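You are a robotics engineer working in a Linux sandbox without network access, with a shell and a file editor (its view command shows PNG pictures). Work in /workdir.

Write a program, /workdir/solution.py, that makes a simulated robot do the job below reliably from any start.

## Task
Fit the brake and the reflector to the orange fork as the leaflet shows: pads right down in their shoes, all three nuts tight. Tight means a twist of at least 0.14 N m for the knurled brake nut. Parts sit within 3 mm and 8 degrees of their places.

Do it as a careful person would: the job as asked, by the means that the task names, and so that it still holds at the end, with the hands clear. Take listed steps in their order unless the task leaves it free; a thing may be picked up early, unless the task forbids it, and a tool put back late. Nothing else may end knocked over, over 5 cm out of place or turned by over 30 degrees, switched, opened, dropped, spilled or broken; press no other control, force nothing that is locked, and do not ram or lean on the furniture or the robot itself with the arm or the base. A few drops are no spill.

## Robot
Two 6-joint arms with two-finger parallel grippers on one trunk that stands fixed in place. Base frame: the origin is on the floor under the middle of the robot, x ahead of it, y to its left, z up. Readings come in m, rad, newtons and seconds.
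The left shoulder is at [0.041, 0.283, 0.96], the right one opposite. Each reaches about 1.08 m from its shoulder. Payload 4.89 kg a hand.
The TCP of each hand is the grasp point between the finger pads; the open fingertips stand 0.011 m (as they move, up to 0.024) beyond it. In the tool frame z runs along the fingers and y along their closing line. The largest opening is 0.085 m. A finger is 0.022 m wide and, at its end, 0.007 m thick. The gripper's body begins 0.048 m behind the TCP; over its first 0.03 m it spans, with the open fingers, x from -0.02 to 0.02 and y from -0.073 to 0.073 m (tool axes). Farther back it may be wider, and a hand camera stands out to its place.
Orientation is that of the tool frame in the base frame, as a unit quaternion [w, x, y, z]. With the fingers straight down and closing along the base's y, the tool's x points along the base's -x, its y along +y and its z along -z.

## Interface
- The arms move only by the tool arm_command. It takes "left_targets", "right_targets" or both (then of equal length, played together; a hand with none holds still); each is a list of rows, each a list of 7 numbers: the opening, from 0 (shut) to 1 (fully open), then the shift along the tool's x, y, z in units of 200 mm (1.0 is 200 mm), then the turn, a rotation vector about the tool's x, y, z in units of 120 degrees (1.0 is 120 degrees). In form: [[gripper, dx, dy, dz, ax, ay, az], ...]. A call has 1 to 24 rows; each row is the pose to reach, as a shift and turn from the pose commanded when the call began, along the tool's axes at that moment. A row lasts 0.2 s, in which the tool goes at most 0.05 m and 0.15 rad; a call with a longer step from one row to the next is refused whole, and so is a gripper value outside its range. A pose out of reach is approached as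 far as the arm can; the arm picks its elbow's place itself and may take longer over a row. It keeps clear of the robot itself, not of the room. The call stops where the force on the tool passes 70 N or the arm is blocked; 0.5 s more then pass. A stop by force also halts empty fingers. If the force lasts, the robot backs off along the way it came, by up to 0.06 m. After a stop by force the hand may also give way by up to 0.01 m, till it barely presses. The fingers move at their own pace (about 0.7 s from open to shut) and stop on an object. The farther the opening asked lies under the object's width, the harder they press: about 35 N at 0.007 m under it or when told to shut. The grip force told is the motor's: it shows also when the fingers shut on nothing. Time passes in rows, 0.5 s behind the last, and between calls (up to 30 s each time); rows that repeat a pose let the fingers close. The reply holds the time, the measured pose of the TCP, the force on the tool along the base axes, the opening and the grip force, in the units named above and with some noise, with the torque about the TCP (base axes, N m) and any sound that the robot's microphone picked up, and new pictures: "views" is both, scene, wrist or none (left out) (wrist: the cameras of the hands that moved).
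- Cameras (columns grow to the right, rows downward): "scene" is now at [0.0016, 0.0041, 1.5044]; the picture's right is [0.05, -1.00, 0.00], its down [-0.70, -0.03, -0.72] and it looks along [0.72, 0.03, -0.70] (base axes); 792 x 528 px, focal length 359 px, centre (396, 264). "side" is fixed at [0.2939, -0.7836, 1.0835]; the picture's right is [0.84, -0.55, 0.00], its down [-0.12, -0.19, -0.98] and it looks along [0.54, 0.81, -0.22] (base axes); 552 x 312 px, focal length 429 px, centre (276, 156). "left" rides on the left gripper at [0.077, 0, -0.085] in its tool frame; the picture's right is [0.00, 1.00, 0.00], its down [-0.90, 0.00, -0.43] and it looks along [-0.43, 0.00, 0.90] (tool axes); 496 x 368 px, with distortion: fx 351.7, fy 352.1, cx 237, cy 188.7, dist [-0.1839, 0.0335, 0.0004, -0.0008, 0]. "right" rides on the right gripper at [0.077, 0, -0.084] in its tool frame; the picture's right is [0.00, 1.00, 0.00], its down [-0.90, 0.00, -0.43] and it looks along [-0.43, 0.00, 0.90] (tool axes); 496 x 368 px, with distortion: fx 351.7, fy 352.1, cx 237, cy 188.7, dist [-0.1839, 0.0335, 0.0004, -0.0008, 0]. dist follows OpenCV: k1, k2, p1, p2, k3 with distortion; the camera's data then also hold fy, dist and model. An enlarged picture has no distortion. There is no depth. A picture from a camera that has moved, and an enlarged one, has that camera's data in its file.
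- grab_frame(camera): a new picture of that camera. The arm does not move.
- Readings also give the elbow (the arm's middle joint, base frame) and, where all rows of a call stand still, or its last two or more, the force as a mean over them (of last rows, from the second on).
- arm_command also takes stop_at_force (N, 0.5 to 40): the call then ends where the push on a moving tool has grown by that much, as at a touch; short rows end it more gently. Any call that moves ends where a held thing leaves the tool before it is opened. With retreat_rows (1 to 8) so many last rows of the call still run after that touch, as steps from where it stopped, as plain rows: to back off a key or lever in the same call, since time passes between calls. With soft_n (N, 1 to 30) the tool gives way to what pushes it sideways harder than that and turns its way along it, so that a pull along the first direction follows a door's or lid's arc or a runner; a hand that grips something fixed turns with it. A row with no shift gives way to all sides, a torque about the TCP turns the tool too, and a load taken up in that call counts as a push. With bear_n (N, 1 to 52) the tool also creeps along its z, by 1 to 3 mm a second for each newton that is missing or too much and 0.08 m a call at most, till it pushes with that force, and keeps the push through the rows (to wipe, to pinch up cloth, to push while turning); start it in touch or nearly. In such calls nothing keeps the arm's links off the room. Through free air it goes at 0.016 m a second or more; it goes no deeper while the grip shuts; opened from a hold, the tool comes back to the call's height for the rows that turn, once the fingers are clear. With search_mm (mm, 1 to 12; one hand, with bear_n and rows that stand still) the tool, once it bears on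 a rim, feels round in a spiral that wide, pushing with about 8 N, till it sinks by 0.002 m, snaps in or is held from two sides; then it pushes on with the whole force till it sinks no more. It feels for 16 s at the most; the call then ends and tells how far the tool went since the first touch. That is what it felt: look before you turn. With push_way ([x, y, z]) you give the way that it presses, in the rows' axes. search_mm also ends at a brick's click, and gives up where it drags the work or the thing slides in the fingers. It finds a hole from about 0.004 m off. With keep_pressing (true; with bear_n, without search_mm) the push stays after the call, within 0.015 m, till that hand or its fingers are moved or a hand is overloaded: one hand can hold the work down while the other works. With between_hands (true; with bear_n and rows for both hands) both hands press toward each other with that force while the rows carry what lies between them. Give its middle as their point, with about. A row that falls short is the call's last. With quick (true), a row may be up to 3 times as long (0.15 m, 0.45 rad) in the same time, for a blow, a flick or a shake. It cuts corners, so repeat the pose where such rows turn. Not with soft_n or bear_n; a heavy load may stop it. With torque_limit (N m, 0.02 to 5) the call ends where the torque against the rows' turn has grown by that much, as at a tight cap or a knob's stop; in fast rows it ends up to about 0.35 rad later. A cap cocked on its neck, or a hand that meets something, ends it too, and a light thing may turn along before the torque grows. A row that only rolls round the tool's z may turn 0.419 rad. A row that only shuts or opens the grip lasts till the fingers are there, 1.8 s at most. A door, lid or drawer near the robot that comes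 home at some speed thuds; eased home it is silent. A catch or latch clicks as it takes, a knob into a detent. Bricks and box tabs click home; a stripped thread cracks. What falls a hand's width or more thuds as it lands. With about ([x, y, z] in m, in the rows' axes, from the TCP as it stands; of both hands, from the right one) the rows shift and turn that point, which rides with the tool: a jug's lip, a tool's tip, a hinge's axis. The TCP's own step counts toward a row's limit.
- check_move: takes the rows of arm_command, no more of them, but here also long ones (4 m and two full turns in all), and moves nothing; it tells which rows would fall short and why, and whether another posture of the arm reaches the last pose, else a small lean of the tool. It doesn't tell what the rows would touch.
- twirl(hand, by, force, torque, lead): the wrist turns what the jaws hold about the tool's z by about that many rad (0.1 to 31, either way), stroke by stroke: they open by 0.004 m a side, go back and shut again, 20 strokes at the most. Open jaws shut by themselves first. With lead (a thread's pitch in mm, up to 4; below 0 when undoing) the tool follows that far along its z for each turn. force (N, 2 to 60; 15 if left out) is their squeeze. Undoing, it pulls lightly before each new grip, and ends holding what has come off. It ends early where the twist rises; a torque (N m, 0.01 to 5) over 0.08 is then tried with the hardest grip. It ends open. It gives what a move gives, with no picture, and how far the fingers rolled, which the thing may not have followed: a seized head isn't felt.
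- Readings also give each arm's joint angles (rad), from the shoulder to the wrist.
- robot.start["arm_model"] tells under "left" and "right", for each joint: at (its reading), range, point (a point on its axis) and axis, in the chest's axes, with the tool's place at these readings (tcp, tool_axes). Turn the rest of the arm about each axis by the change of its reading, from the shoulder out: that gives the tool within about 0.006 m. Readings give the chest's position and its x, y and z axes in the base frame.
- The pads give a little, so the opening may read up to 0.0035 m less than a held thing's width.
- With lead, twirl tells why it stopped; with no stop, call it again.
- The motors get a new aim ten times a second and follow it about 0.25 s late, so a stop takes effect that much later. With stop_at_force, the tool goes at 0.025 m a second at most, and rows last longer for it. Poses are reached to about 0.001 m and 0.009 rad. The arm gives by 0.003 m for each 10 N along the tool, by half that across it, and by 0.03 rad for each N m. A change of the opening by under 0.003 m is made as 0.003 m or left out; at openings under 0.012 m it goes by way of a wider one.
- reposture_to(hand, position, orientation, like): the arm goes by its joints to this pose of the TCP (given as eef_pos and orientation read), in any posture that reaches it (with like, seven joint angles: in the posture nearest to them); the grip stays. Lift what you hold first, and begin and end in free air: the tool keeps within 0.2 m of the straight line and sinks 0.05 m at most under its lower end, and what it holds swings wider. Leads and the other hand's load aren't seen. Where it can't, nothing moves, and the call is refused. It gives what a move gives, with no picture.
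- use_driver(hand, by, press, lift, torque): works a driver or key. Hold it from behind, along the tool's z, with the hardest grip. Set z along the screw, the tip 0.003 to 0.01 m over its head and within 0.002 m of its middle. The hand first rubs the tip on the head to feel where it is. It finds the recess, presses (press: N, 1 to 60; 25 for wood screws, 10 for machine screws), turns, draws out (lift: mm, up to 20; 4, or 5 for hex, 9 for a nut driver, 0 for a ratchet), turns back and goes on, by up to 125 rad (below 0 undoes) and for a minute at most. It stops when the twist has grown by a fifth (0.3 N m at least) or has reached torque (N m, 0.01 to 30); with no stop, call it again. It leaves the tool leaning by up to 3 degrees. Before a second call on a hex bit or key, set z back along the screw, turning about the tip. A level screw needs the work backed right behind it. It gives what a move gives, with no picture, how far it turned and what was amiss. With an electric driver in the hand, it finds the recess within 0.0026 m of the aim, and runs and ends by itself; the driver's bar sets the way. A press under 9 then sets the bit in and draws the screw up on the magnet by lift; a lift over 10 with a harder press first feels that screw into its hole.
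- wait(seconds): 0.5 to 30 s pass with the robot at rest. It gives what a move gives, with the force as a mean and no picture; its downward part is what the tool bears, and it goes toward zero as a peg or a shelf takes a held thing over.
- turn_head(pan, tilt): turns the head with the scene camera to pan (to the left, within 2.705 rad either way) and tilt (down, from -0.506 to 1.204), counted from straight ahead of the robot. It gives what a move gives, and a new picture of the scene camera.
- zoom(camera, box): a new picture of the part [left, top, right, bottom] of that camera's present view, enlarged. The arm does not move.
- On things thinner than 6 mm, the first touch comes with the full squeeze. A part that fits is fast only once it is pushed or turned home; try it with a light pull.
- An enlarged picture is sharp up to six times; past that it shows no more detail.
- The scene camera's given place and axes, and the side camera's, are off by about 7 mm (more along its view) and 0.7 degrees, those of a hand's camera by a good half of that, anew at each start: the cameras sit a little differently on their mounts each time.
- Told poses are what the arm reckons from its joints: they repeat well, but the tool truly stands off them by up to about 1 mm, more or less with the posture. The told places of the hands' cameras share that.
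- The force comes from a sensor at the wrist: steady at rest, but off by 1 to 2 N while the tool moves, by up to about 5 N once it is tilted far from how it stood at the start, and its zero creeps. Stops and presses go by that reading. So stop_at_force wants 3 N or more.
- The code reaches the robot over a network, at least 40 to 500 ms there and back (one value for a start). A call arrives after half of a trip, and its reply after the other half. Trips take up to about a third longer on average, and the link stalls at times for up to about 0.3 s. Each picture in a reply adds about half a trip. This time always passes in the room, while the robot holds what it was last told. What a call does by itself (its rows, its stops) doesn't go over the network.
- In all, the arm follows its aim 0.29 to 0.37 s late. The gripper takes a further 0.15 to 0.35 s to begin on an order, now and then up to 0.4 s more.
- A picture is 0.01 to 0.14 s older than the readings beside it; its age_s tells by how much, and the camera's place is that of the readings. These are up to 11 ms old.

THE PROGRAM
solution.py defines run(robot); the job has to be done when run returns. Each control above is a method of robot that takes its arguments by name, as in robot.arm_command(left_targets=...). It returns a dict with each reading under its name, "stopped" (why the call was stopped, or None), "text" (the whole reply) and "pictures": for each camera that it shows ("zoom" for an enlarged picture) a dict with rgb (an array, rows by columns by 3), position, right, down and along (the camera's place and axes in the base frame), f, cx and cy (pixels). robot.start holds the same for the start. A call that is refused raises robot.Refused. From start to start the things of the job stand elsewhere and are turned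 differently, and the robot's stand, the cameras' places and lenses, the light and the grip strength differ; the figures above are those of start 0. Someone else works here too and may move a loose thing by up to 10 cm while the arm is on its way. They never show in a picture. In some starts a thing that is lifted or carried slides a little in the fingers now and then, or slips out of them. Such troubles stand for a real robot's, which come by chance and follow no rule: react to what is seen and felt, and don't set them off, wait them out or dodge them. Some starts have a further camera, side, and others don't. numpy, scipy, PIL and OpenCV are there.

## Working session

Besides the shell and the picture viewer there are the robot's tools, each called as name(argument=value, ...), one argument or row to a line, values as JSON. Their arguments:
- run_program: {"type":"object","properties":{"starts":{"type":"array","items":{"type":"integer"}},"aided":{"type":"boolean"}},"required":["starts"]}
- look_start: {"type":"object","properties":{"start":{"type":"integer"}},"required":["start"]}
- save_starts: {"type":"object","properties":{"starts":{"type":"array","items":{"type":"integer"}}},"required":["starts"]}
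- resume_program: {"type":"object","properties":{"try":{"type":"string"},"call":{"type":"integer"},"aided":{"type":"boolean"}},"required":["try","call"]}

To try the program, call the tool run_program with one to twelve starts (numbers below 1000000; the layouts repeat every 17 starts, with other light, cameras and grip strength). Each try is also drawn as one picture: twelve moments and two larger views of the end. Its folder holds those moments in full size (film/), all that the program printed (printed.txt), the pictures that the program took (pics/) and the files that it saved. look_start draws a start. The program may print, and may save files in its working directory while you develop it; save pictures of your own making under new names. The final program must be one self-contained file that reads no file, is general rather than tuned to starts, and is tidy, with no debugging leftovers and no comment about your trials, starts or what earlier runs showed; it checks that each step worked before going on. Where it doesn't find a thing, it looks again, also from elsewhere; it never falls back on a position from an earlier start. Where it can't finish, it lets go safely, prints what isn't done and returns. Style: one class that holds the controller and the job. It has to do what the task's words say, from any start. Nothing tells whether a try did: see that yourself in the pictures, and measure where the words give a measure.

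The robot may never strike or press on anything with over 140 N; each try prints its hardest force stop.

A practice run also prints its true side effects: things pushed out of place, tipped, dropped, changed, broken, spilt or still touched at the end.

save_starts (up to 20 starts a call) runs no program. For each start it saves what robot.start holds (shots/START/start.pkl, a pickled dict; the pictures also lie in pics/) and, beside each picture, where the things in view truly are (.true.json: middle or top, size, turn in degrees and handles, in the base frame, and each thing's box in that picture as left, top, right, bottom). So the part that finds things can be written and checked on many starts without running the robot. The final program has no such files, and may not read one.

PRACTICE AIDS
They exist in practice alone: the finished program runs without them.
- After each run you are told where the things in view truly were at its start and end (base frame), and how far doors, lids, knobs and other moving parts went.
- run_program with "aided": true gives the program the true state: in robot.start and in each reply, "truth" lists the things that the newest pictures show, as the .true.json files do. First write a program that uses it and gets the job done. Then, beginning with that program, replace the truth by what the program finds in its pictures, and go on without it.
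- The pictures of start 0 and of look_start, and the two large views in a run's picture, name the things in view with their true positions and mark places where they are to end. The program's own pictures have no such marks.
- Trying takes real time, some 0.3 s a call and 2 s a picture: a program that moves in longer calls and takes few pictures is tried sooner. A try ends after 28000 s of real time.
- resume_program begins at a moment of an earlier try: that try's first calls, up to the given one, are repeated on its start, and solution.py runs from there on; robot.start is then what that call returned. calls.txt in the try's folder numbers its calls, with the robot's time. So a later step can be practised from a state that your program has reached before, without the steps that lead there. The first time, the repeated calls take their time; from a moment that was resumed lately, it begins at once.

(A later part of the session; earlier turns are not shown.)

```bash
cd /workdir && cat src/c_vision.py
```

```text
# ------------------------------------------------------------------ pictures

def make_view(picture, mount=np.eye(4), screens=()):
    """An undistorted picture with its camera, and the shapes that stand in its way."""
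    told = from_axes(picture["right"], picture["down"], picture["along"], 1000 * np.array(picture["position"]))
    image = cv2.GaussianBlur(np.log(picture["rgb"].astype("f4") + 25), (0, 0), 0.7)
    return Record(rgb=picture["rgb"], image=image, told=told, camera=told @ mount, f=picture["f"],
                  centre=np.array([picture["cx"], picture["cy"]]) - 0.5, screens=list(screens), edges=None)


def project(view, points):
    local = (points - view.camera[:3, 3]) @ view.camera[:3, :3]
    return local[..., :2] / np.maximum(local[..., 2:], 1) * view.f + view.centre


def in_frame(view, pixels):
    return ((pixels > 3) & (pixels < np.array(view.rgb.shape[1::-1]) - 4)).all(-1)


def pixel_index(view, pixels):
    index = np.clip(pixels + 0.5, 0, np.array(view.rgb.shape[1::-1]) - 1).astype(int)
    return index[..., 1], index[..., 0]


def pixels_per_mm(view, point):
    return view.f / norm(point - view.camera[:3, 3])


def calibrate(views):
    """How a hand's camera truly sits on its mount, from the points that several views share.

    Gives that pose and the points, or None where the views share too few.
    """
    sift, features, pairs = cv2.SIFT_create(contrastThreshold=0.015), [], []
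    for view in views:
        spots, looks = sift.detectAndCompute(cv2.cvtColor(view.rgb, cv2.COLOR_RGB2GRAY), None)
        if len(spots) > 10:
            flat = (np.array([spot.pt for spot in spots]) - 0.25 - view.centre) / view.f
            features.append((view.told, np.c_[flat, np.ones(len(flat))], looks))
    for (told_a, rays_a, looks_a), (told_b, rays_b, looks_b) in itertools.combinations(features, 2):
        if norm((told_a - told_b)[:3, 3]) > 20:
            pairs += [(told_a, rays_a[best.queryIdx], told_b, rays_b[best.trainIdx])
                      for best, second in cv2.BFMatcher().knnMatch(looks_a, looks_b, k=2)
                      if best.distance < 0.7 * second.distance]
    if len(pairs) < 60:
        return None
    told_a, rays_a, told_b, rays_b = (np.array(column) for column in zip(*pairs))

    def crossings(values):
        a, b = told_a @ twist(values), told_b @ twist(values)
        way_a, way_b = np.einsum("nij,nj->ni", a[:, :3, :3], rays_a), np.einsum("nij,nj->ni", b[:, :3, :3], rays_b)
        across, base = np.cross(way_a, way_b), (b - a)[:, :3, 3]
        depth = (np.cross(base, way_b) * across).sum(1) / (across ** 2).sum(1)
        return (unit(across) * base).sum(1) * 220 / depth, a[:, :3, 3] + way_a * depth[:, None], depth

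    values, usual = np.zeros(6), np.repeat([50, 0.1], 3)
    misses, _, depth = crossings(values)
    sound = (abs(misses) < 12) & (depth > 80) & (depth < 450)
    for scale in (3, 1, 0.3):
        values = least_squares(lambda v: np.r_[crossings(v)[0][sound], v / usual], values,
                               loss="cauchy", f_scale=scale, x_scale=usual).x
    misses, points, _ = crossings(values)
    points = points[sound & (abs(misses) < 0.5)]
    return (twist(values), points) if len(points) > 50 else None


def visible(view, shape, pose, screens=()):
    """The numbers of the shape's edge points that show in a view, thinned where an edge is seen end on."""
    eye = view.camera[None, :3, 3]
    own_eye = carry(inv(pose), eye)[0]
    sight = unit(own_eye - shape.points)
    front_a, front_b = (sight * shape.face_a).sum(1) > 0, (sight * shape.face_b).sum(1) > 0
    seen = np.flatnonzero(np.where(shape.smooth, front_a != front_b, front_a | front_b)
                          & (np.arange(len(sight)) * 0.618 % 1 < 2 * norm(np.cross(sight, shape.along), axis=1))
                          & in_frame(view, project(view, carry(pose, shape.points))))
    for other, place in [(shape, pose)] + [screen for screen in (*view.screens, *screens) if screen[0] is not shape]:
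        points = carry(inv(place) @ pose, shape.points[seen])
        seen = seen[~hidden(other.solids, points, carry(inv(place), eye)[0])]
    return seen


def edge_distances(view):
    """For each of eight directions, how far each pixel is from an edge that runs that way."""
    if view.edges is None:
        smooth = cv2.GaussianBlur(view.image, (0, 0), 1.0)
        dx, dy = (cv2.Sobel(smooth, cv2.CV_32F, *order) * 1000 for order in ((1, 0), (0, 1)))
        level = max(2.5 * np.median(np.hypot(dx, dy).max(2)), 120)
        on_edge = cv2.Canny(dx.astype("i2"), dy.astype("i2"), 0.7 * level, 1.4 * level, L2gradient=True) > 0
        way = np.arctan2(-2 * (dx * dy).sum(2), (dy ** 2 - dx ** 2).sum(2))
        view.edges = np.array([
            cv2.distanceTransform(np.uint8(~(on_edge & (np.cos(way - k * np.pi / 4) > 0.7))), cv2.DIST_L2, 3)
            for k in range(8)], "f2")
    return view.edges


def edge_hits(view, shape, chosen, poses, tolerance):
    """For each pose and each of the chosen edge points, how near a like edge of the picture lies: from 0 to 1."""
    pixels = project(view, carry(poses, shape.points[chosen]))
    way = project(view, carry(poses, shape.points[chosen] + shape.along[chosen])) - pixels
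    sector = np.round(np.arctan2(way[..., 1], way[..., 0]) * 8 / np.pi).astype(int) % 8
    distance = edge_distances(view)[(sector, *pixel_index(view, pixels))].astype("f4")
    return 1 / (1 + (distance / max(1, tolerance * pixels_per_mm(view, poses[0, :3, 3]))) ** 2)


def edge_scores(views, shape, poses, tolerance, screens=()):
    """For poses much like the first, the share of the shape's edges that the pictures bear out."""
    hits = [np.zeros((len(poses), 10))]
    for view in views:
        seen = visible(view, shape, poses[0], screens)
        hits.append(edge_hits(view, shape, seen[::1 + len(seen) // 250], poses, tolerance))
    return np.hstack(hits).mean(1)


def outline_scores(views, shape, poses, tolerance):
    """Like edge_scores for poses of all kinds, without regard to what hides an edge."""
    chosen, scores = np.random.default_rng(0).permutation(np.flatnonzero(~shape.smooth))[:80], []
    for view in views:
        eyes = carry(inv(poses), view.camera[None, :3, 3])[:, 0]
        front = np.any([eyes @ faces.T > (shape.points[chosen] * faces).sum(1)
                        for faces in (shape.face_a[chosen], shape.face_b[chosen])], 0)
        scores.append((edge_hits(view, shape, chosen, poses, tolerance) * front).sum(1) / front.sum(1))
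    return np.mean(scores, 0)


def edge_planes(view, shape, pose, seen, span):
    """Seek a picture's edge within span of each point: planes through the eye, and their weights."""
    points = carry(pose, shape.points[seen])
    pixels = project(view, points)
    along = unit(project(view, points + shape.along[seen] @ pose[:3, :3].T) - pixels)
    across, scale = along[:, ::-1] * [-1, 1], pixels_per_mm(view, points.mean(0))
    width = max(span * scale, 2)
    steps, profile = np.arange(-np.ceil(width) - 1.5, np.ceil(width) + 1.6, 0.5), 0
    for aside in np.array([-1, 0, 1]) * max(1, 0.4 * scale):
        grid = (pixels[:, None] + across[:, None] * steps[:, None] + along[:, None] * aside).astype("f4")
        profile = profile + cv2.remap(view.image, grid, None, cv2.INTER_LINEAR, borderMode=cv2.BORDER_REPLICATE) / 3
    slope, steps = norm(profile[:, 2:] - profile[:, :-2], axis=2), steps[2:-2]
    before, here, after = slope[:, :-2], slope[:, 1:-1], slope[:, 2:]
    merit = np.where((here >= before) & (here >= after), np.sqrt(here) * np.exp(-(steps / width) ** 2), 0)
    best = np.arange(len(seen)), merit.argmax(1)
    offset = steps[best[1]] + 0.25 * (before - after)[best] / np.minimum((before - 2 * here + after)[best], -1e-9)
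    level = ((pixels - view.centre) * across).sum(1) + offset
    planes = unit(np.c_[across, -level / view.f]) @ view.camera[:3, :3].T
    return planes, np.where(merit[best] > 0, np.minimum(1, here[best] / 0.08), 0)


def fit(views, shape, guess, slack, about=None, screens=()):
    """The pose near a guess at which a shape's edges lie on those in the pictures, and how well.

    slack is the likely error of the guess, along and about the axes of the frame `about`.
    """
    about = guess if about is None else about
    slack, rest, rng = np.maximum(slack, 1e-4), inv(about) @ guess, np.random.default_rng(0)
    extent = max(norm(carry(rest, shape.points).std(0)), 4)
    tolerance, herd = slack[:3].max() / 2, np.zeros((1, 6))
    spread = 1.3 * slack
    while tolerance > 0.3:
        herd = np.vstack([herd, herd[rng.integers(len(herd), size=700)] + spread * rng.normal(size=(700, 6))])
        scores = edge_scores(views, shape, about @ twist(herd) @ rest, tolerance, screens)
        herd = herd[np.argsort(0.002 * ((herd / slack) ** 2).sum(1) - scores)[:25]]
        spread = np.minimum(0.5 * slack, tolerance * np.repeat([1, 1 / extent], 3))
        tolerance *= 0.65
    values = herd[0]
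    for span in (1.2, 0.8, 0.6, 0.4, 0.4):
        pose, rows = about @ twist(values) @ rest, [np.zeros((0, 8))]
        for view in views:
            seen = visible(view, shape, pose, screens)
            if len(seen):
                planes, weights = edge_planes(view, shape, pose, seen, span)
                points = carry(pose, shape.points[seen])
                own, arms = planes @ about[:3, :3], carry(inv(about), points) - values[:3]
                misses = ((points - view.camera[:3, 3]) * planes).sum(1)
                rows.append(np.c_[own, np.cross(arms, own), misses, weights])
        rows, change = np.vstack(rows), np.zeros(6)
        slopes, misses, weights = rows[:, :6], rows[:, 6], rows[:, 7]
        for _ in range(5):
            weighed = slopes.T * weights ** 2 / (1 + ((misses + slopes @ change) * 3 / span) ** 2) / 0.5 ** 2
            change = -np.linalg.solve(weighed @ slopes + np.diag(slack ** -2), weighed @ misses + values / slack ** 2)
        values = values + change
    pose = about @ twist(values) @ rest
    return pose, edge_scores(views, shape, pose[None], 0.4, screens)[0]


def tint(view, colour):
    """How much each pixel has a colour, from 0 to 1; most of them count against the board's wood."""
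    red, green, blue = cv2.split(view.image)
    wood = (red - blue > -0.05) & (red - blue < 0.7) & (red > np.percentile(red, 25))
    redness, yellowness = (hue - np.median(hue[wood] if wood.any() else hue) for hue in (red - green, green - blue))
    shades = {"orange": [(red - blue - 0.8) / 0.3], "blue": [(blue - red - 0.05) / 0.2],
              "grey": [(-redness - yellowness - 0.05) / 0.12, (redness + 0.25) / 0.08],
              "red": [(redness - 0.3) / 0.2, (0.55 * redness - yellowness) / 0.1],
              "brass": [(yellowness - 0.1) / 0.15, (0.25 - redness) / 0.1]}[colour]
    return np.min(shades, 0).clip(0, 1)


def covered(view, screens):
    """1 at the pixels that one of these shapes covers, else 0."""
    mask = np.zeros(view.rgb.shape[:2], "u1")
    for shape, pose in screens:
        for solid in shape.solids:
            corners = project(view, carry(pose, solid.corners)).clip(-9999, 9999)
            cv2.fillConvexPoly(mask, cv2.convexHull(np.int32(corners + 0.5)), 1)
    return mask


def uncovered(view, screens):
    return 1 - cv2.dilate(covered(view, screens), np.ones((7, 7)))


def fit_blob(view, shape, colour, guess, slack, about):
    """A rough pose, maybe far from the guess, at which a shape shows its edges and fills the blob of its colour."""
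    shade = (2 * tint(view, colour) - 1) * uncovered(view, [screen for screen in view.screens if screen[0] is not shape])
    area = (covered(view, [(shape, guess)]) * (shade != 0)).sum() + 100

    def poses(values):
        return about @ twist(values.T * slack) @ inv(about) @ guess

    def costs(values):
        masks = (covered(view, [(shape, pose)]) for pose in poses(values))
        filled = np.array([cv2.mean(shade, mask)[0] * cv2.countNonZero(mask) for mask in masks]) / area
        return 0.01 * (values ** 2).sum(0) - filled - outline_scores([view], shape, poses(values), 0.6)

    return poses(differential_evolution(costs, [(-3, 3)] * 6, strategy="randtobest1bin", maxiter=60, tol=0, seed=0,
                                        polish=False, x0=np.zeros(6), vectorized=True, updating="deferred").x)


def blob_scorer(views, cues, coarse, known=()):
    """A function of poses and a blur that tells how well they put points on blobs of their colour.

    cues are pairs of a colour and points in the thing's frame. What the known shapes cover is passed over.
    """
    tints = [(view, points, tint(view, colour) * uncovered(view, [*view.screens, *known]))
             for view in views for colour, points in cues]

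    def blurred(shade, spread):
        size = (2 * int(1.22 * spread) + 1,) * 2
        return cv2.blur(cv2.blur(shade, size), size)

    def score(poses, blur):
        scores, shown = np.zeros(len(poses)), np.ones(len(poses))
        for view, points, shade in tints:
            scale = pixels_per_mm(view, poses[:, :3, 3].mean(0))
            blobs = blurred(shade, 0.6 * blur * scale) - blurred(shade, (1.2 * blur + 0.6 * coarse) * scale)
            pixels = project(view, carry(poses, points))
            inside = in_frame(view, pixels)
            scores += (blobs[pixel_index(view, pixels)] * inside).mean(1)
            shown += inside.mean(1)
        return scores / np.sqrt(shown * len(tints) ** 2 / (len(tints) + 1))

    return score


def ranked(score, poses, blur):
    """The poses in the order of their scores, best first, and those scores."""
    poses = np.random.default_rng(0).permutation(poses)
    scores = np.concatenate([score(batch, blur) for batch in np.array_split(poses, 1 + len(poses) // 3000)])
    order = np.argsort(-scores)
    return poses[order], scores[order]


def hunt(score, poses, points, jitter, coarse, count):
    """Up to `count` unlike poses of a thing with these points, bred from the given ones, and their scores.

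    The blur shrinks from `coarse` as they breed; jitter weighs the base's six axes.
    """
    rng, extent = np.random.default_rng(0), max(norm(points.std(0)), 6)
    for blur in np.geomspace(coarse, coarse / 6, 9):
        poses, scores = (column[:3000] for column in ranked(score, poses, blur))
        order, marks, leaders = np.arange(len(poses)), carry(poses, points[:12]), []
        while len(order) and len(leaders) < 3 * count:
            leaders.append(order[0])
            unlike = norm(marks - marks[0], axis=2).mean(1) > 0.4 * extent
            order, marks = order[unlike], marks[unlike]
        best, scores = poses[leaders], scores[leaders]
        steps = twist(rng.normal(size=(120 * len(best), 6)) * jitter * blur * np.repeat([0.6, 0.6 / extent], 3))
        poses = np.repeat(best, 120, 0)
        pivots = carry(poses, points.mean(0)[None])[:, 0]
        steps[:, :3, 3] += pivots - np.einsum("nij,nj->ni", steps[:, :3, :3], pivots)
        poses = np.vstack([best, steps @ poses])
    return best[:count], scores[:count]
```

```bash
cd /workdir && cat src/d_control.py
```

```text
# ------------------------------------------------------------------ the robot and the job

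class BrakeFitter:
    """Drives the two arms and does the leaflet's steps. A RuntimeError tells of a mishap."""

    def __init__(self, robot):
        self.robot, self.reply = robot, robot.start
        self.aim = {hand: self.tool(hand) for hand in HANDS}
        self.opening = {hand: self.gap(hand) for hand in HANDS}
        self.lens = {hand: robot.start["pictures"][hand] for hand in HANDS}
        self.eye = {hand: inv(self.tool(hand)) @ make_view(self.lens[hand]).told for hand in HANDS}
        self.mount = {hand: np.eye(4) for hand in HANDS}
        self.hand = self.kit = self.load = self.grip = self.width = self.origin = None
        self.lay_out()

    # ---- readings

    def tool(self, hand):
        w, x, y, z = self.reply[f"{hand}_orientation"]
        return twist(np.r_[1000 * np.array(self.reply[f"{hand}_eef_pos"]), Rotation.from_quat([x, y, z, w]).as_rotvec()])

    def gap(self, hand):
        return 1000 * self.reply[f"{hand}_finger_gap"]

    def force(self):
        return np.array(self.reply[f"{self.hand}_wrist_force"])

    # ---- motion of the hand in use

    def play(self, steps, **options):
        """Go through pairs of a tool pose and an opening; says whether one of the options stopped that."""
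        hand = self.hand
        for first in range(0, len(steps), 18):
            batch, back = steps[first:first + 18], inv(self.aim[hand])
            if first:
                batch = [(pose, self.opening[hand]) for pose in self.line(self.aim[hand], batch[0][0], 48)[:-1]] + batch
            rows = [[min(1.0, opening / 85), *(untwist(back @ pose) / np.repeat([200, 120 * DEG], 3)).tolist()]
                    for pose, opening in batch]
            self.reply = self.robot.arm_command(**{f"{hand}_targets": rows}, **options)
            self.aim[hand], self.opening[hand] = batch[-1]
            self.take_bearings(0 if self.reply["stopped"] else 5)
            if self.load is not None and abs(self.gap(hand) - self.width + 1) > 3.5:
                self.lose(self.load, self.tool(hand) @ self.grip)
            if self.reply["stopped"]:
                if not options:
                    raise RuntimeError(self.reply["stopped"])
                return True
        return False

    def take_bearings(self, tolerance):
        """Reckon from where the tool stands, if that is farther than this from where it was sent."""
        stray = untwist(inv(self.aim[self.hand]) @ self.tool(self.hand))
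        if max(norm(stray[:3]), 100 * norm(stray[3:])) > tolerance:
            self.aim[self.hand] = self.tool(self.hand)

    def follow(self, poses, **options):
        return self.play([(pose, self.opening[self.hand]) for pose in poses], **options)

    def line(self, start, goal, step=40):
        """Poses along a straight way, each within one row of the last."""
        way, swing = (goal - start)[:3, 3], untwist(inv(start) @ goal)[3:]
        count = int(max(norm(way) / step, norm(swing) / 0.13)) + 1
        return [shift(*way * part) @ start @ turn(*swing * part) for part in np.arange(1, count + 1) / count]

    def move(self, goal, step=40, **options):
        return self.follow(self.line(self.aim[self.hand], goal, step), **options)

    def settle(self, goal, grip, size, tolerance):
        """Come down to the goal till a thing of this size, held with this grip, is right over its place."""
        aim, points = goal, carry(grip, np.array([[0, size, 0], [0, -size, 0]]))
        for _ in range(6):
            self.follow(self.line(self.aim[self.hand], shift(z=4) @ aim) + [shift(z=2) @ aim, aim])
            tool = self.tool(self.hand)
            miss = norm((carry(tool, points) - carry(goal, points))[:, :2], axis=1).max()
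            if miss < tolerance:
                break
            aim = self.aim[self.hand] @ twist(0.8 * untwist(inv(tool) @ goal))
        if miss > 2.5:
            raise RuntimeError("the hand can't get over its place")

    def set_opening(self, opening):
        self.play([(self.aim[self.hand], opening)])

    def crossing(self, start, goal):
        """Poses between two in free air, spinning the way round that the last joint allows."""
        leans, spins = [], []
        for pose in (start, goal):
            hinge = np.cross(-UP, pose[:3, 2])
            leans.append(unit(hinge) * np.arctan2(norm(hinge), -pose[2, 2]))
            upright = turn(*-leans[-1]) @ pose
            spins.append(np.arctan2(upright[1, 0], upright[0, 0]))
        way, swing = (goal - start)[:3, 3], leans[1] - leans[0]
        for spin in (spins[1] - spins[0] + np.pi) % (2 * np.pi) - np.pi + np.array([0, -2, 2]) * np.pi:
            count = int(max(norm(way) / 36, (norm(swing) + abs(spin)) / 0.13)) + 1
            poses = np.array([shift(*start[:3, 3] + way * part) @ turn(*leans[0] + swing * part)
                              @ turn(z=spins[0] + spin * part) @ turn(x=np.pi) for part in np.linspace(0, 1, count + 1)])
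            if abs(np.diff(posture(self.hand, poses)[0])).max() < 1.5:
                return poses
        raise RuntimeError("the wrist has no way to its next pose")

    def travel(self, goal, land=True):
        """Rise as far as needed, cross, and come down to the goal or stay clear above it."""
        start = self.aim[self.hand]
        level, cloud = self.crossing(start, goal), self.obstacles()
        gap, room = (85, 7) if self.load is None else (self.gap(self.hand), 11)
        for floor in min(start[2, 3], goal[2, 3]) + np.arange(0, 301, 15):
            poses = level.copy()
            poses[:, 2, 3] = np.maximum(poses[:, 2, 3], floor)
            for _ in range(40):
                poses[posture(self.hand, poses)[1] < 2, 0, 3] -= 3
            between = [pose for a, b in zip(poses, poses[1:]) for pose in self.line(a, b, 12)]
            if self.kit is None or all(self.clearance(self.hand, inv(self.kit) @ pose, gap, cloud, self.load) > room
                                       for pose in between):
                break
        stops = [start, *poses] + [goal] * land
        self.follow([pose for a, b in zip(stops, stops[1:]) if abs(a - b).max() > 1e-3 for pose in self.line(a, b, 45)])
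        self.take_bearings(1)

    def use(self, hand):
        """Make this the hand in use, with the other one out of the way."""
        if self.hand not in (None, hand):
            self.park()
        self.hand = hand

    def park(self):
        side = 1 if self.hand == "left" else -1
        self.travel(shift(560, 400 * side, 1040) @ leaning(0.2, -0.9 * side))

    # ---- keeping clear

    def things(self, *left_out):
        return [thing for thing in self.fixtures + self.parts
                if thing.pose is not None and not any(thing is other for other in (self.load, *left_out))]

    def obstacles(self, *left_out):
        return np.vstack([carry(thing.pose, thing.cloud) for thing in self.things(*left_out)])

    def clearance(self, hand, tool, gap, cloud, load=None):
        """About how far the hand and wrist stay from the cloud and the ground, all in the kit's frame.

        The ground counts as 1 mm lower, since the fingertips may touch it.
        """
        middles, halves, corners = hand_boxes(round(gap))
        joints = carry(inv(self.kit), wrist_joints(hand, self.kit @ tool))
        lowest = np.vstack([carry(tool, corners), joints - 62 * UP, joints + [62, 62, 0], joints - [62, 0, 0]])
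        least = (lowest[:, 2] - ground(lowest)).min() + 1
        low = cloud[cloud[:, 2] > lowest[:, 2].min() - 12]
        if len(low):
            x, y, z = carry(inv(tool), low).T
            near = (abs(x) < 112) & (abs(y) < 112) & (z < 36)
            near = np.array([x[near], abs(y[near]), z[near]])
            least = min(least, cdist(joints, low).min() - 62)
            least = (abs(near - middles[..., None]) - halves[..., None]).max(1).min(initial=least)
        if load is not None:
            least = min(least, heights(load, tool @ self.grip).min(), self.part_clearance(load, tool @ self.grip, cloud))
        return least

    def part_clearance(self, part, pose, cloud):
        near = carry(inv(pose), cloud[norm(cloud - (pose @ part.middle)[:3, 3], axis=1) < part.size + 15])
        return outside(part.shape.solids, near).min(initial=15)

    # ---- looking

    def look(self, point=None, half=None):
        """A view from the hand in use, whole or enlarged to show `half` mm each way from a point."""
        hand, lens = self.hand, self.lens[self.hand]
        size = np.array(lens["rgb"].shape[1::-1], float)
        centre = extent = size / 2
        if point is not None:
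            local = carry(inv(self.tool(hand) @ self.eye[hand] @ self.mount[hand]), point[None])[0]
            flat = local[:2] / local[2]
            bent = flat * (1 + lens["dist"][0] * (flat @ flat) + lens["dist"][1] * (flat @ flat) ** 2)
            extent = size * np.clip(lens["f"] * half / local[2] / size[1], 1 / 11, 0.5)
            centre = np.clip(bent * lens["f"] + [lens["cx"], lens["cy"]], extent, size - extent)
        shown = self.robot.zoom(camera=hand, box=[*(centre - extent).tolist(), *(centre + extent).tolist()])
        screens = [(fingers(self.gap(hand) - 1.6), self.tool(hand))]
        if self.load is not None:
            screens.append((self.load.shape, self.tool(hand) @ self.grip))
        return make_view(shown["pictures"]["zoom"], self.mount[hand], screens)

    def vantages(self, hand, point, distance):
        """Tool poses that the hand can take with its camera on a point, from unlike sides, and farther off at need."""
        side, cloud, unused = (-1 if hand == "left" else 1), self.obstacles(), list(VANTAGES)
        for back in (0, 50, 110, 180):
            for lean, heading, farther in list(unused):
                pose = leaning(lean * DEG, side * heading * DEG)
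                pose = shift(*point - (pose @ self.eye[hand] @ shift(z=distance * (1 + farther) + back))[:3, 3]) @ pose
                if reach(hand, pose) > 4 and self.clearance(hand, inv(self.kit) @ pose, 85, cloud) > 20:
                    unused.remove((lean, heading, farther))
                    yield pose

    def inspect(self, point, half, count, distance=210):
        """Views of a point of the kit's frame from several sides."""
        point, views = carry(self.kit, np.array([point]))[0], []
        if self.load is None:
            self.opening[self.hand] = 85
        for pose in itertools.islice(self.vantages(self.hand, point, distance), count):
            self.travel(pose)
            views.append(self.look(point, half))
        return views

    def look_twice(self, tool, point, half):
        """Two views of a point from either side of a tool pose, drawn back so that the fingers hide little."""
        views = []
        for back, aside in ((45, 30), (30, -25)):
            self.travel(shift(*aside * unit(tool[:2, 1]) - back * unit(tool[:2, 0])) @ tool, land=False)
            views.append(self.look(point, half))
        return views

    def screens(self, *left_out):
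        """What on the board may hide a thing from the camera."""
        return [(thing.shape, self.kit @ thing.pose) for thing in self.things(*left_out)]
```

```bash
cd /workdir && sed -n 1,350p src/e_job.py
```

```text
    # ---- finding the kit

    def lay_out(self):
        """The fixtures of the kit's board, and its parts with the holders in which to seek them first."""
        self.board, self.fork = Record(name="board", pose=np.eye(4)), make_thing("fork", STUDS, np.eye(4))
        rests = [make_thing("rest", rest(), shift(x, -135)) for x in (-345, 235)]
        pockets = [make_thing("pocket", pocket(), shift(x, -175)) for x in (-165, -120)]
        pegs = [make_thing("peg", peg(), shift(*place)) for place in
                ((-65, -185), (-17, -185), (-65, -130), (-17, -130), (50, -160), (100, -160), (150, -160))]
        posts = [make_seat(thing, shift(z=42), 8) for thing in rests]
        slots = [make_seat(thing, turn(z=angle), 14, 2) for thing in pockets for angle in (0, np.pi)]
        pins = [make_seat(thing, shift(z=12), 7) for thing in pegs]

        def rolled(*angles):
            return [turn(x=angle * DEG) for angle in angles]

        def rings(name, radius, height, colour, levels, stands):
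            sites = [((0, 0, z), 0, 2 * radius, (z - levels[0]) / 100) for z in levels]
            return [make_part(name, ring(radius, height), colour, pose_on(stand), sites, stands, is_round=True,
                              flip=shift(z=height) @ turn(x=np.pi), lying=rolled(0, 90)[:1 + (height > 5)])
                    for stand in stands]

        self.arms = [make_part(name, brake_arm(side), "grey", None,
                               [((30, 20.2 * side, z), 0, 18, abs(z - 4) / 200) for z in (6, -4, 12, -14, -26)]
                               + [((0, 0, 9), (90 + off) * DEG, 23, abs(off) / 300) for off in (0, -15, 15, -30, 30, -40, 40)],
                               posts, [(-4, 0, 16), (4, 0, 16), (70, 0, 16)],
                               lying=rolled(55 * side, 90, -90, 180), propped=rolled(0, 28 * side))
                     for name, side in (("clamp arm", -1), ("cradle arm", 1))]
        self.pads = [make_part("pad", pad(), "red", thing.pose,
                               [((0, 0, z), 90 * DEG, 7.9, 0) for z in (54, 57)] + [((0, -3.5, z), 0, 12, 0.3) for z in (54, 57)],
                               slots, sight=22 * DEG, flip=shift(z=60) @ turn(y=np.pi), propped=rolled(0),
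                               lying=[turn(x=90 * DEG) @ turn(z=angle * DEG) for angle in (0, 106, 180)]) for thing in pockets]
        self.washers = rings("washer", 9, 2, "brass", (1,), pins[:2])
        self.sleeves = rings("sleeve", 7, 12, "grey", (9,), pins[2:4])
        self.nuts = rings("nut", 9, 10, "grey", (6, 8, 10), pins[4:])
        self.booster = make_part("booster", booster(), "red", shift(-385, 0, 12),
                                 [((29.9 + 51.7 * np.cos(angle), 50 * np.sin(angle), z), angle, 18.5, z / 20)
                                  for z in (3, 5.5) for angle in np.arange(-105, 106, 15) * DEG],
                                 marks=[(x, y, 5) for x in (-5, 3) for y in (-42, 42)], flip=shift(z=5) @ turn(x=np.pi))
        self.reflector = make_part("reflector", reflector(), "grey", shift(331, 0, 10),
                                   [((x, 0, 5), 90 * DEG, 52, 0) for x in (42, 50)]
                                   + [((46, y, z), 0, 36, z / 20) for y in (-19, -15, 15, 19) for z in (4, 6)],
                                   marks=[(0, 0, 3), (19, 0, 3)], lying=rolled(0, 90, -90, 180))
        rails = ([box(x - 3, x + 3, -58, 58, 0, 12) for x in (-363, -323)]
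                 + [box(x - 3, x + 3, -26, 26, 0, 10) for x in (345, 381)])
        self.fixtures = [self.fork, make_thing("jig", JIG + rails, np.eye(4)), *rests, *pockets, *pegs]
        self.parts = [*self.arms, *self.pads, *self.washers, *self.sleeves, self.booster, *self.nuts, self.reflector]
        for part in self.parts:
            part.grasps, part.widths, part.looseness = self.grasps(part)

    def spot_jig(self, views, guesses):
        """The kit's rough pose from the orange fork over its blue plate, or None."""
        plate = np.array([(x, y, 6.0) for x in range(-180, 220, 22) for y in (-60, 0, 60)])
        legs = filling(make_shape(LEGS), 90)
        poses, scores = hunt(blob_scorer(views, [("orange", legs), ("blue", plate)], 20), guesses, legs, LEVEL, 20, 2)
        return poses[0] if scores[0] > 0.08 else None

    def survey(self):
        for hand in HANDS:
            self.hand = hand
            self.park()
        guesses = twist([(x, y, BENCH_HEIGHT, 0, 0, angle * DEG) for x in range(550, 1200, 25)
                         for y in range(-450, 451, 30) for angle in range(0, 360, 12)])
        for pan in (0, 0.4, -0.4):
            self.reply = self.robot.turn_head(pan=pan, tilt=0.7)
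            self.kit = self.spot_jig([make_view(self.reply["pictures"]["scene"])], guesses)
            if self.kit is not None:
                break
        else:
            raise RuntimeError("the fork is not in sight")
        for hand, arm, x in zip(HANDS, self.arms[::-1], (-320, 270)):
            self.use(hand)
            views = self.calibrate(np.array([x, -150, 15]))
            self.find_kit()
            arm.last_seen = shift(x, -150)
            arm.pose = next((pose for _, pose in self.spot(arm, views, np.array([x, -150]), 170)), None)

    def calibrate(self, point):
        """Learn how the camera of the hand in use sits on its mount; gives the views used."""
        views = [view for aside in ((-70, -25, 0), (0, 45, 20), (70, -25, 0))
                 for view in self.inspect(point + aside, 140, 1)]
        for distance, half in ((210, 80), (250, 100)):
            views += self.inspect(point, half, 5, distance)
            result = calibrate(views)
            if result is not None:
                self.mount[self.hand] = result[0]
                for view in views:
                    view.camera = view.told @ result[0]
                return views
        raise RuntimeError(f"the {self.hand} camera shows too little to measure by")

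    def find_kit(self):
        """Measure the kit's pose with the camera of the hand in use."""
        for distance in (220, 260, 300):
            views = self.inspect(np.array([40, 0, 60]), 0.5 * distance, 3, distance)
            guesses = self.kit @ twist([(x, y, 0, 0, 0, angle * DEG) for x in range(-120, 121, 15)
                                        for y in range(-120, 121, 15) for angle in range(-30, 31, 6)])
            rough = self.spot_jig(views, guesses)
            if rough is not None:
                self.kit = fit(views, make_shape(STUDS + PLATE), rough, np.array([8, 4, 4, 0, 0, 0.02]),
                               screens=[(make_shape(LEGS, 50), rough)])[0]
                self.kit, score = fit(views, self.fork.shape, self.kit, np.array([1.5, 1.5, 1.5, 0, 0, 0.005]),
                                      screens=self.screens(self.fork))
                if score > 0.4:
                    return
        raise RuntimeError("the fork's studs can't be made out")

    # ---- finding the parts

    def spot(self, part, views, around, span, likely=()):
        """The scores and poses, best first, at which a part may show in these views within `span` of a point."""
        steps = np.linspace(-span, span, int(2 * span / np.clip(part.size / 2, 5, 14)) + 1)
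        places = twist([(around[0] + x, around[1] + y, 0, 0, 0, angle * DEG) for x in steps for y in steps
                        for angle in (range(0, 180, 30) if part.is_round else range(0, 360, 18))])
        places[:, 2, 3] = ground(places[:, :3, 3])
        places = self.kit @ places[places[:, 2, 3] < 10]
        if not views or not len(places):
            return []
        known = [(thing.shape, self.kit @ thing.pose) for thing in self.things(part, *self.fixtures[1:])]
        blobs, guesses = blob_scorer(views, [(part.colour, part.filling[:40])], 8, known), list(likely)

        def score(poses, blur):
            return blobs(poses, blur) + outline_scores(views, part.shape, poses, blur / 2)

        for lie in part.lying + part.propped:
            poses = ranked(blobs, places @ lie, 5)[0][:1500]
            for jitter in (LEVEL, np.ones(6)):
                guesses += list(inv(self.kit) @ hunt(score, poses, part.filling, jitter, 3 + part.size / 12, 2)[0])
        guesses = list(likely) + list(inv(self.kit) @ ranked(score, self.kit @ guesses, 1.5)[0][:6])
        others = np.array([(other.pose @ other.middle)[:3, 3] for other in self.things(part, *self.fixtures)])
        found = []
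        for pose, score in sorted((self.measure_loose(part, views, guess) for guess in guesses), key=lambda pair: -pair[1]):
            middle = (pose @ part.middle)[:3, 3]
            if score > 0.36 and heights(part, pose).min() > -4 and norm(others - middle, axis=1).min() > 5.5:
                found.append((score, pose))
                others = np.vstack([others, middle])
        return found

    def face(self, point):
        """Change hands if the other one is much nearer to a point of the kit's frame."""
        point = carry(self.kit, point[None])[0]
        self.use(min(HANDS, key=lambda hand: norm(point - SHOULDERS[hand]) + 100 * (hand != self.hand)))

    def confirm(self, part, pose, least):
        """Look closely whether a part lies at about this pose, and note it if it shows well enough."""
        middle = (pose @ part.middle)[:3, 3]
        views = self.inspect(middle, part.size + 18, 4, 170)
        for score, pose in self.spot(part, views, middle, 12, [pose]):
            if score > least:
                part.pose = shift(z=-min(heights(part, pose).min(), 0)) @ pose
                return True
        return False

    def search(self, part, seat):
        """Find a part: first where it was last seen, then all over the board and round it."""
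        last = (part.last_seen @ part.middle)[:3, 3]
        likely = [part.last_seen, pose_on(seat, seat.drop * seat.threaded)] + [pose_on(stand) for stand in part.stands]
        places = sorted((np.array([x, y, 10]) for x in range(-450, 451, 180) for y in (-190, -50, 90)),
                        key=lambda place: norm(place - last))
        for distance, least in ((250, 0.62 if part.is_round else 0.46), (210, 0.57 if part.is_round else 0.4)):
            for place in [np.r_[last[:2], min(last[2], 40)]] + places:
                self.face(place)
                near = [pose for pose in likely if norm((pose[:3, 3] - place)[:2]) < 100]
                found = self.spot(part, self.inspect(place, 130, 3, distance), place, 130, near)
                if any(self.confirm(part, pose, least) for _, pose in found[:3]):
                    return
        raise LookupError(f"the {part.name} is nowhere to be seen")

    # ---- planning

    def strain(self, hand, tools, rise, sight=None):
        """What each tool pose costs in reach, lean and the slant of its sight; endless where it won't do."""
        spare = np.minimum(reach(hand, tools), reach(hand, shift(z=rise) @ tools))
        lean = np.arccos(-tools[..., 2, 2].clip(-1, 1))
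        slant = np.arccos(-(tools[..., 2, :3] @ unit(PINCH - self.eye[hand][:3, 3])).clip(-1, 1))
        cost = 0.15 * lean + 0.03 * np.maximum(0, 25 - spare)
        if sight is None:
            cost += 0.4 * slant ** 2
        else:
            cost += 1.2 * (slant - sight) ** 2 + (slant < sight / 2)
        return np.where((spare > 2) & (lean < 66 * DEG) & (slant < 80 * DEG), cost, np.inf)

    def approach(self, tool):
        """The way off a part: as near straight up as the open fingers allow."""
        return unit(UP - tool[:3, 1] * tool[2, 1])

    def grasps(self, part):
        """The tool's poses in a part's frame that grip it, their widths, and their costs in hold and view."""
        thickness = np.ptp(part.shape.points, axis=0).min()
        holds = HOLDS + CORNER_HOLDS * int(thickness < 9) + TIP_HOLDS * int(3 < thickness < 9)
        swings = np.array([turn(z=flip) @ turn(y=roll * DEG) for flip in (-np.pi / 2, np.pi / 2)
                           for roll in np.arange(0, 360, 7.5) if abs(roll - 180) < 113 or len(part.flips) == 1])
        looseness = np.tile([cost for _, _, cost in holds], len(swings))
        eye, results = self.eye["left"], []
        for point, heading, width, cost in part.sites:
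            site = shift(*point) @ turn(z=heading)
            tips = np.array([shift(across, 0, depth - finger_tip(width)) for across, depth, _ in holds])
            tools = (site @ swings[:, None] @ tips).reshape(-1, 4, 4)
            marks = carry(inv(tools), part.marks).reshape(-1, 3)
            rays = carry(inv(eye), marks)
            unseen = (abs(rays[:, :2]) > rays[:, 2:] * [0.75, 0.56]).any(1) | hidden(fingers(width).solids, marks, eye[:3, 3])
            results.append((tools, np.full(len(tools), width), cost + looseness + 0.008 * abs((inv(site) @ part.middle)[1, 3])
                            + 2 * unseen.reshape(len(tools), -1).mean(1) ** 2))
        return [np.concatenate(column) for column in zip(*results)]

    def make_ends(self, part, pose, variants, price, others):
        """For each hand, what each grasp of a part costs at one end of a move, with a `price` for the tool's poses.

        The part is gripped as if turned by one of the variants, which leave it looking the same.
        """
        tools, ends = pose @ variants @ part.grasps[:, None], {}
        for hand in HANDS:
            costs = price(hand, tools)
            ends[hand] = Record(pose=pose, variants=variants, costs=costs, least=costs.min(1), chosen={}, others=others)
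        return ends

    def pickings(self, part, pose):
        """The ends at which a part is taken up; a grip like one that failed there costs more."""
        def price(hand, tools):
            costs = self.strain(hand, self.kit @ tools, 40)
            for miss in part.misses:
                likeness = (tools[..., :3, 1] @ miss[:3, 1] * (tools[..., :3, 2] @ miss[:3, 2])) ** 8
                costs += likeness / (1 + (norm((tools - miss)[..., :3, 3], axis=-1) / 25) ** 2)
            return costs

        flips = [flip for flip in part.flips if (pose @ flip)[2, 2] > -0.7] or part.flips
        return self.make_ends(part, pose, np.vstack([flip @ part.spins for flip in flips]), price, self.obstacles(part))

    def placings(self, part, seat):
        """The ends at which a part is set on a seat; a nut needs room for its first turn too."""
        def price(hand, tools):
            costs = self.strain(hand, self.kit @ tools, seat.depth + 7, None if seat.base is self.board else part.sight)
            return np.max([np.roll(costs, count, 1) for count in range(round(first_turn / SPIN) + 1)], 0)

        pose, first_turn, others = pose_on(seat, seat.drop), FIRST_TURN * seat.threaded, self.obstacles(part)
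        if seat.threaded:
            others = carry(swung(pose, np.eye(4), 0, first_turn, 0.3), others).reshape(-1, 3)
        return self.make_ends(part, pose, part.spins, price, others)

    def refine(self, part, hand, end, number):
        """Choose the variant for a grasp at one end, with its clearance counted into the cost.

        The open fingers must clear the other things and the part itself, the shut ones only the former.
        """
        costs, both = end.costs[number], np.vstack([end.others, carry(end.pose, part.cloud)])
        order, end.least[number], end.chosen[number] = np.argsort(costs), np.inf, None
        for index in (*order[:6], *order[6::3]):
            if costs[index] >= end.least[number]:
                break
            tool = end.pose @ end.variants[index] @ part.grasps[number]
            room, way = np.inf, self.approach(tool)
            for back, spread, cloud in ((0, 6, both), (0, 0, end.others), (10, 6, both), (25, 6, both), (50, 6, both)):
                if room > 0.8:
                    room = min(room, self.clearance(hand, shift(*back * way) @ tool, part.widths[number] + spread, cloud))
            cost = costs[index] + 0.4 * max(0, 2.7 - room)
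            if room > 0.8 and cost < end.least[number]:
                end.least[number], end.chosen[number] = cost, end.variants[index]

    def plan(self, part, pickings, placings, limit=np.inf):
        """The cheapest hand and grasp that suit both ends of a move, or None if none costs less than the limit."""
        best = None
        for hand in sorted(HANDS, key=lambda hand: hand != self.hand):
            first, last = pickings[hand], placings[hand]
            while True:
                totals = part.looseness + first.least + last.least + 0.2 * (hand != self.hand)
                number = totals.argmin()
                if totals[number] >= limit:
                    break
                rough = [end for end in (first, last) if number not in end.chosen]
                if rough:
                    self.refine(part, hand, rough[0], number)
                else:
                    limit = totals[number]
                    best = Record(cost=limit, hand=hand, width=part.widths[number], grasp=part.grasps[number],
                                  turned=first.chosen[number], spin=last.chosen[number])
        return best

    def plan_strokes(self, nut, seat):
        """The hand, its grasp at mid stroke and its swing each way that turn a nut on its stud."""
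        axis, cloud, best = pose_on(seat), self.obstacles(nut), Record(merit=-np.inf)
        spins = np.array([turn(z=angle) for angle in np.arange(0, 360, 5) * DEG])
        for hand, lean in itertools.product(HANDS, np.arange(-60, 61, 6) * DEG):
            side = np.copysign(11, lean)
            lowest_corner = shift(side * (abs(lean) / (45 * DEG) - 1), 0, 2.5)
            grasps = spins @ lowest_corner @ leaning(lean, 0) @ shift(side, 0, -finger_tip(NUT_WIDTH))
            free = np.array([reach(hand, self.kit @ tool) > 6 and reach(hand, shift(z=20) @ self.kit @ tool) > 2
                             and self.clearance(hand, tool, NUT_WIDTH + 6, cloud) > 1.8 for tool in axis @ grasps])
            for count in range(1, 9):
                free = free & np.roll(free, 1) & np.roll(free, -1)
                merit = count - 2 * abs(lean) - 2 * (hand != self.hand) - (lean < 0)
                if free.any() and merit > best.merit:
                    roomy = np.argmax(np.where(free, reach(hand, self.kit @ axis @ grasps), -1))
                    best = Record(merit=merit, hand=hand, grasp=grasps[roomy], swing=5 * count * DEG)
        if best.merit == -np.inf:
            raise RuntimeError("no hand can turn the nut")
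        return best

    def bare_spots(self, part):
        """Seats on the open board for a part, one for each way that it can lie and point."""
        cloud = self.obstacles(part)
        places = np.array(list(itertools.product(range(-300, 301, 15), range(-200, -109, 15))))
        openness = cdist(places, cloud[::5, :2]).min(1)
        places = places[np.argsort(0.1 * norm(places - (part.pose @ part.middle)[:2, 3], axis=1) - openness)[:40]]
        for lie in part.lying:
            for heading in range(0, 360, 360 if part.is_round and lie[2, 2] > 0.5 else 45):
                poses = (shift(*place) @ turn(z=heading * DEG) @ lie for place in places)
                free = (pose for pose in poses if self.part_clearance(part, pose, cloud) > 14)
                yield from (make_seat(self.board, pose, 0) for pose in itertools.islice(free, 1))

    def route(self, part, seat):
        """The first move on a part's cheapest way to its seat, which may lead over stands and spots for new grips."""
        stands = [stand for stand in part.stands
                  if not any(is_caught(other, stand) for other in self.things(part, *self.fixtures))]
        goal, *stops = (Record(seat=stop, pose=pose_on(stop), cost=np.inf, placings=None, first=None)
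                        for stop in (seat, *stands, *self.bare_spots(part)))
        here = Record(pose=part.pose, cost=0.0, first=None)
        while here is not None and here.cost < goal.cost:
            stops, pickings = [stop for stop in stops if stop is not here], self.pickings(part, here.pose)
            for stop in (goal, *stops):
                spent = here.cost + REGRIP_COST * (stop is not goal)
                limit = min(stop.cost, goal.cost - 0.5 * (stop is not goal)) - spent
                if limit > 0.1:
                    stop.placings = stop.placings or self.placings(part, stop.seat)
                    plan = self.plan(part, pickings, stop.placings, limit)
                    if plan is not None:
                        stop.cost, stop.first = spent + plan.cost, here.first or Record(seat=stop.seat, **vars(plan))
            here = min(stops, key=lambda stop: stop.cost, default=None)
        return goal.first

    # ---- measuring

    def lose(self, part, pose, why="is not where it should be"):
        """Note that a part has to be sought anew, beginning at this pose."""
        part.last_seen, part.pose = inv(self.kit) @ pose, None
        if part is self.load:
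            self.load = None
        raise RuntimeError(f"the {part.name} {why}")

    def measure_part(self, part, views, guess, place, height, tilt):
        """The pose in the kit's frame of a part near a guess, and how well it shows there."""
        guess, slack = self.kit @ guess, np.array([place, place, height, tilt, tilt, 0.03 * place])
        pose, score = fit(views, part.shape, guess, slack, shift(*(guess @ part.middle)[:3, 3]), self.screens(part))
        return inv(self.kit) @ pose, score

    def measure_loose(self, part, views, guess):
        """Like measure_part for a part at any tilt; it is taken to lie or stand squarely if it shows as well so."""
        guess = max((guess @ flip for flip in part.flips), key=lambda pose: pose[2, 2])
        pose, score = self.measure_part(part, views, guess, 2, 2, 0.06)
        square, rival = self.measure_part(part, views, squared(part, pose), 1, 1, 0)
```

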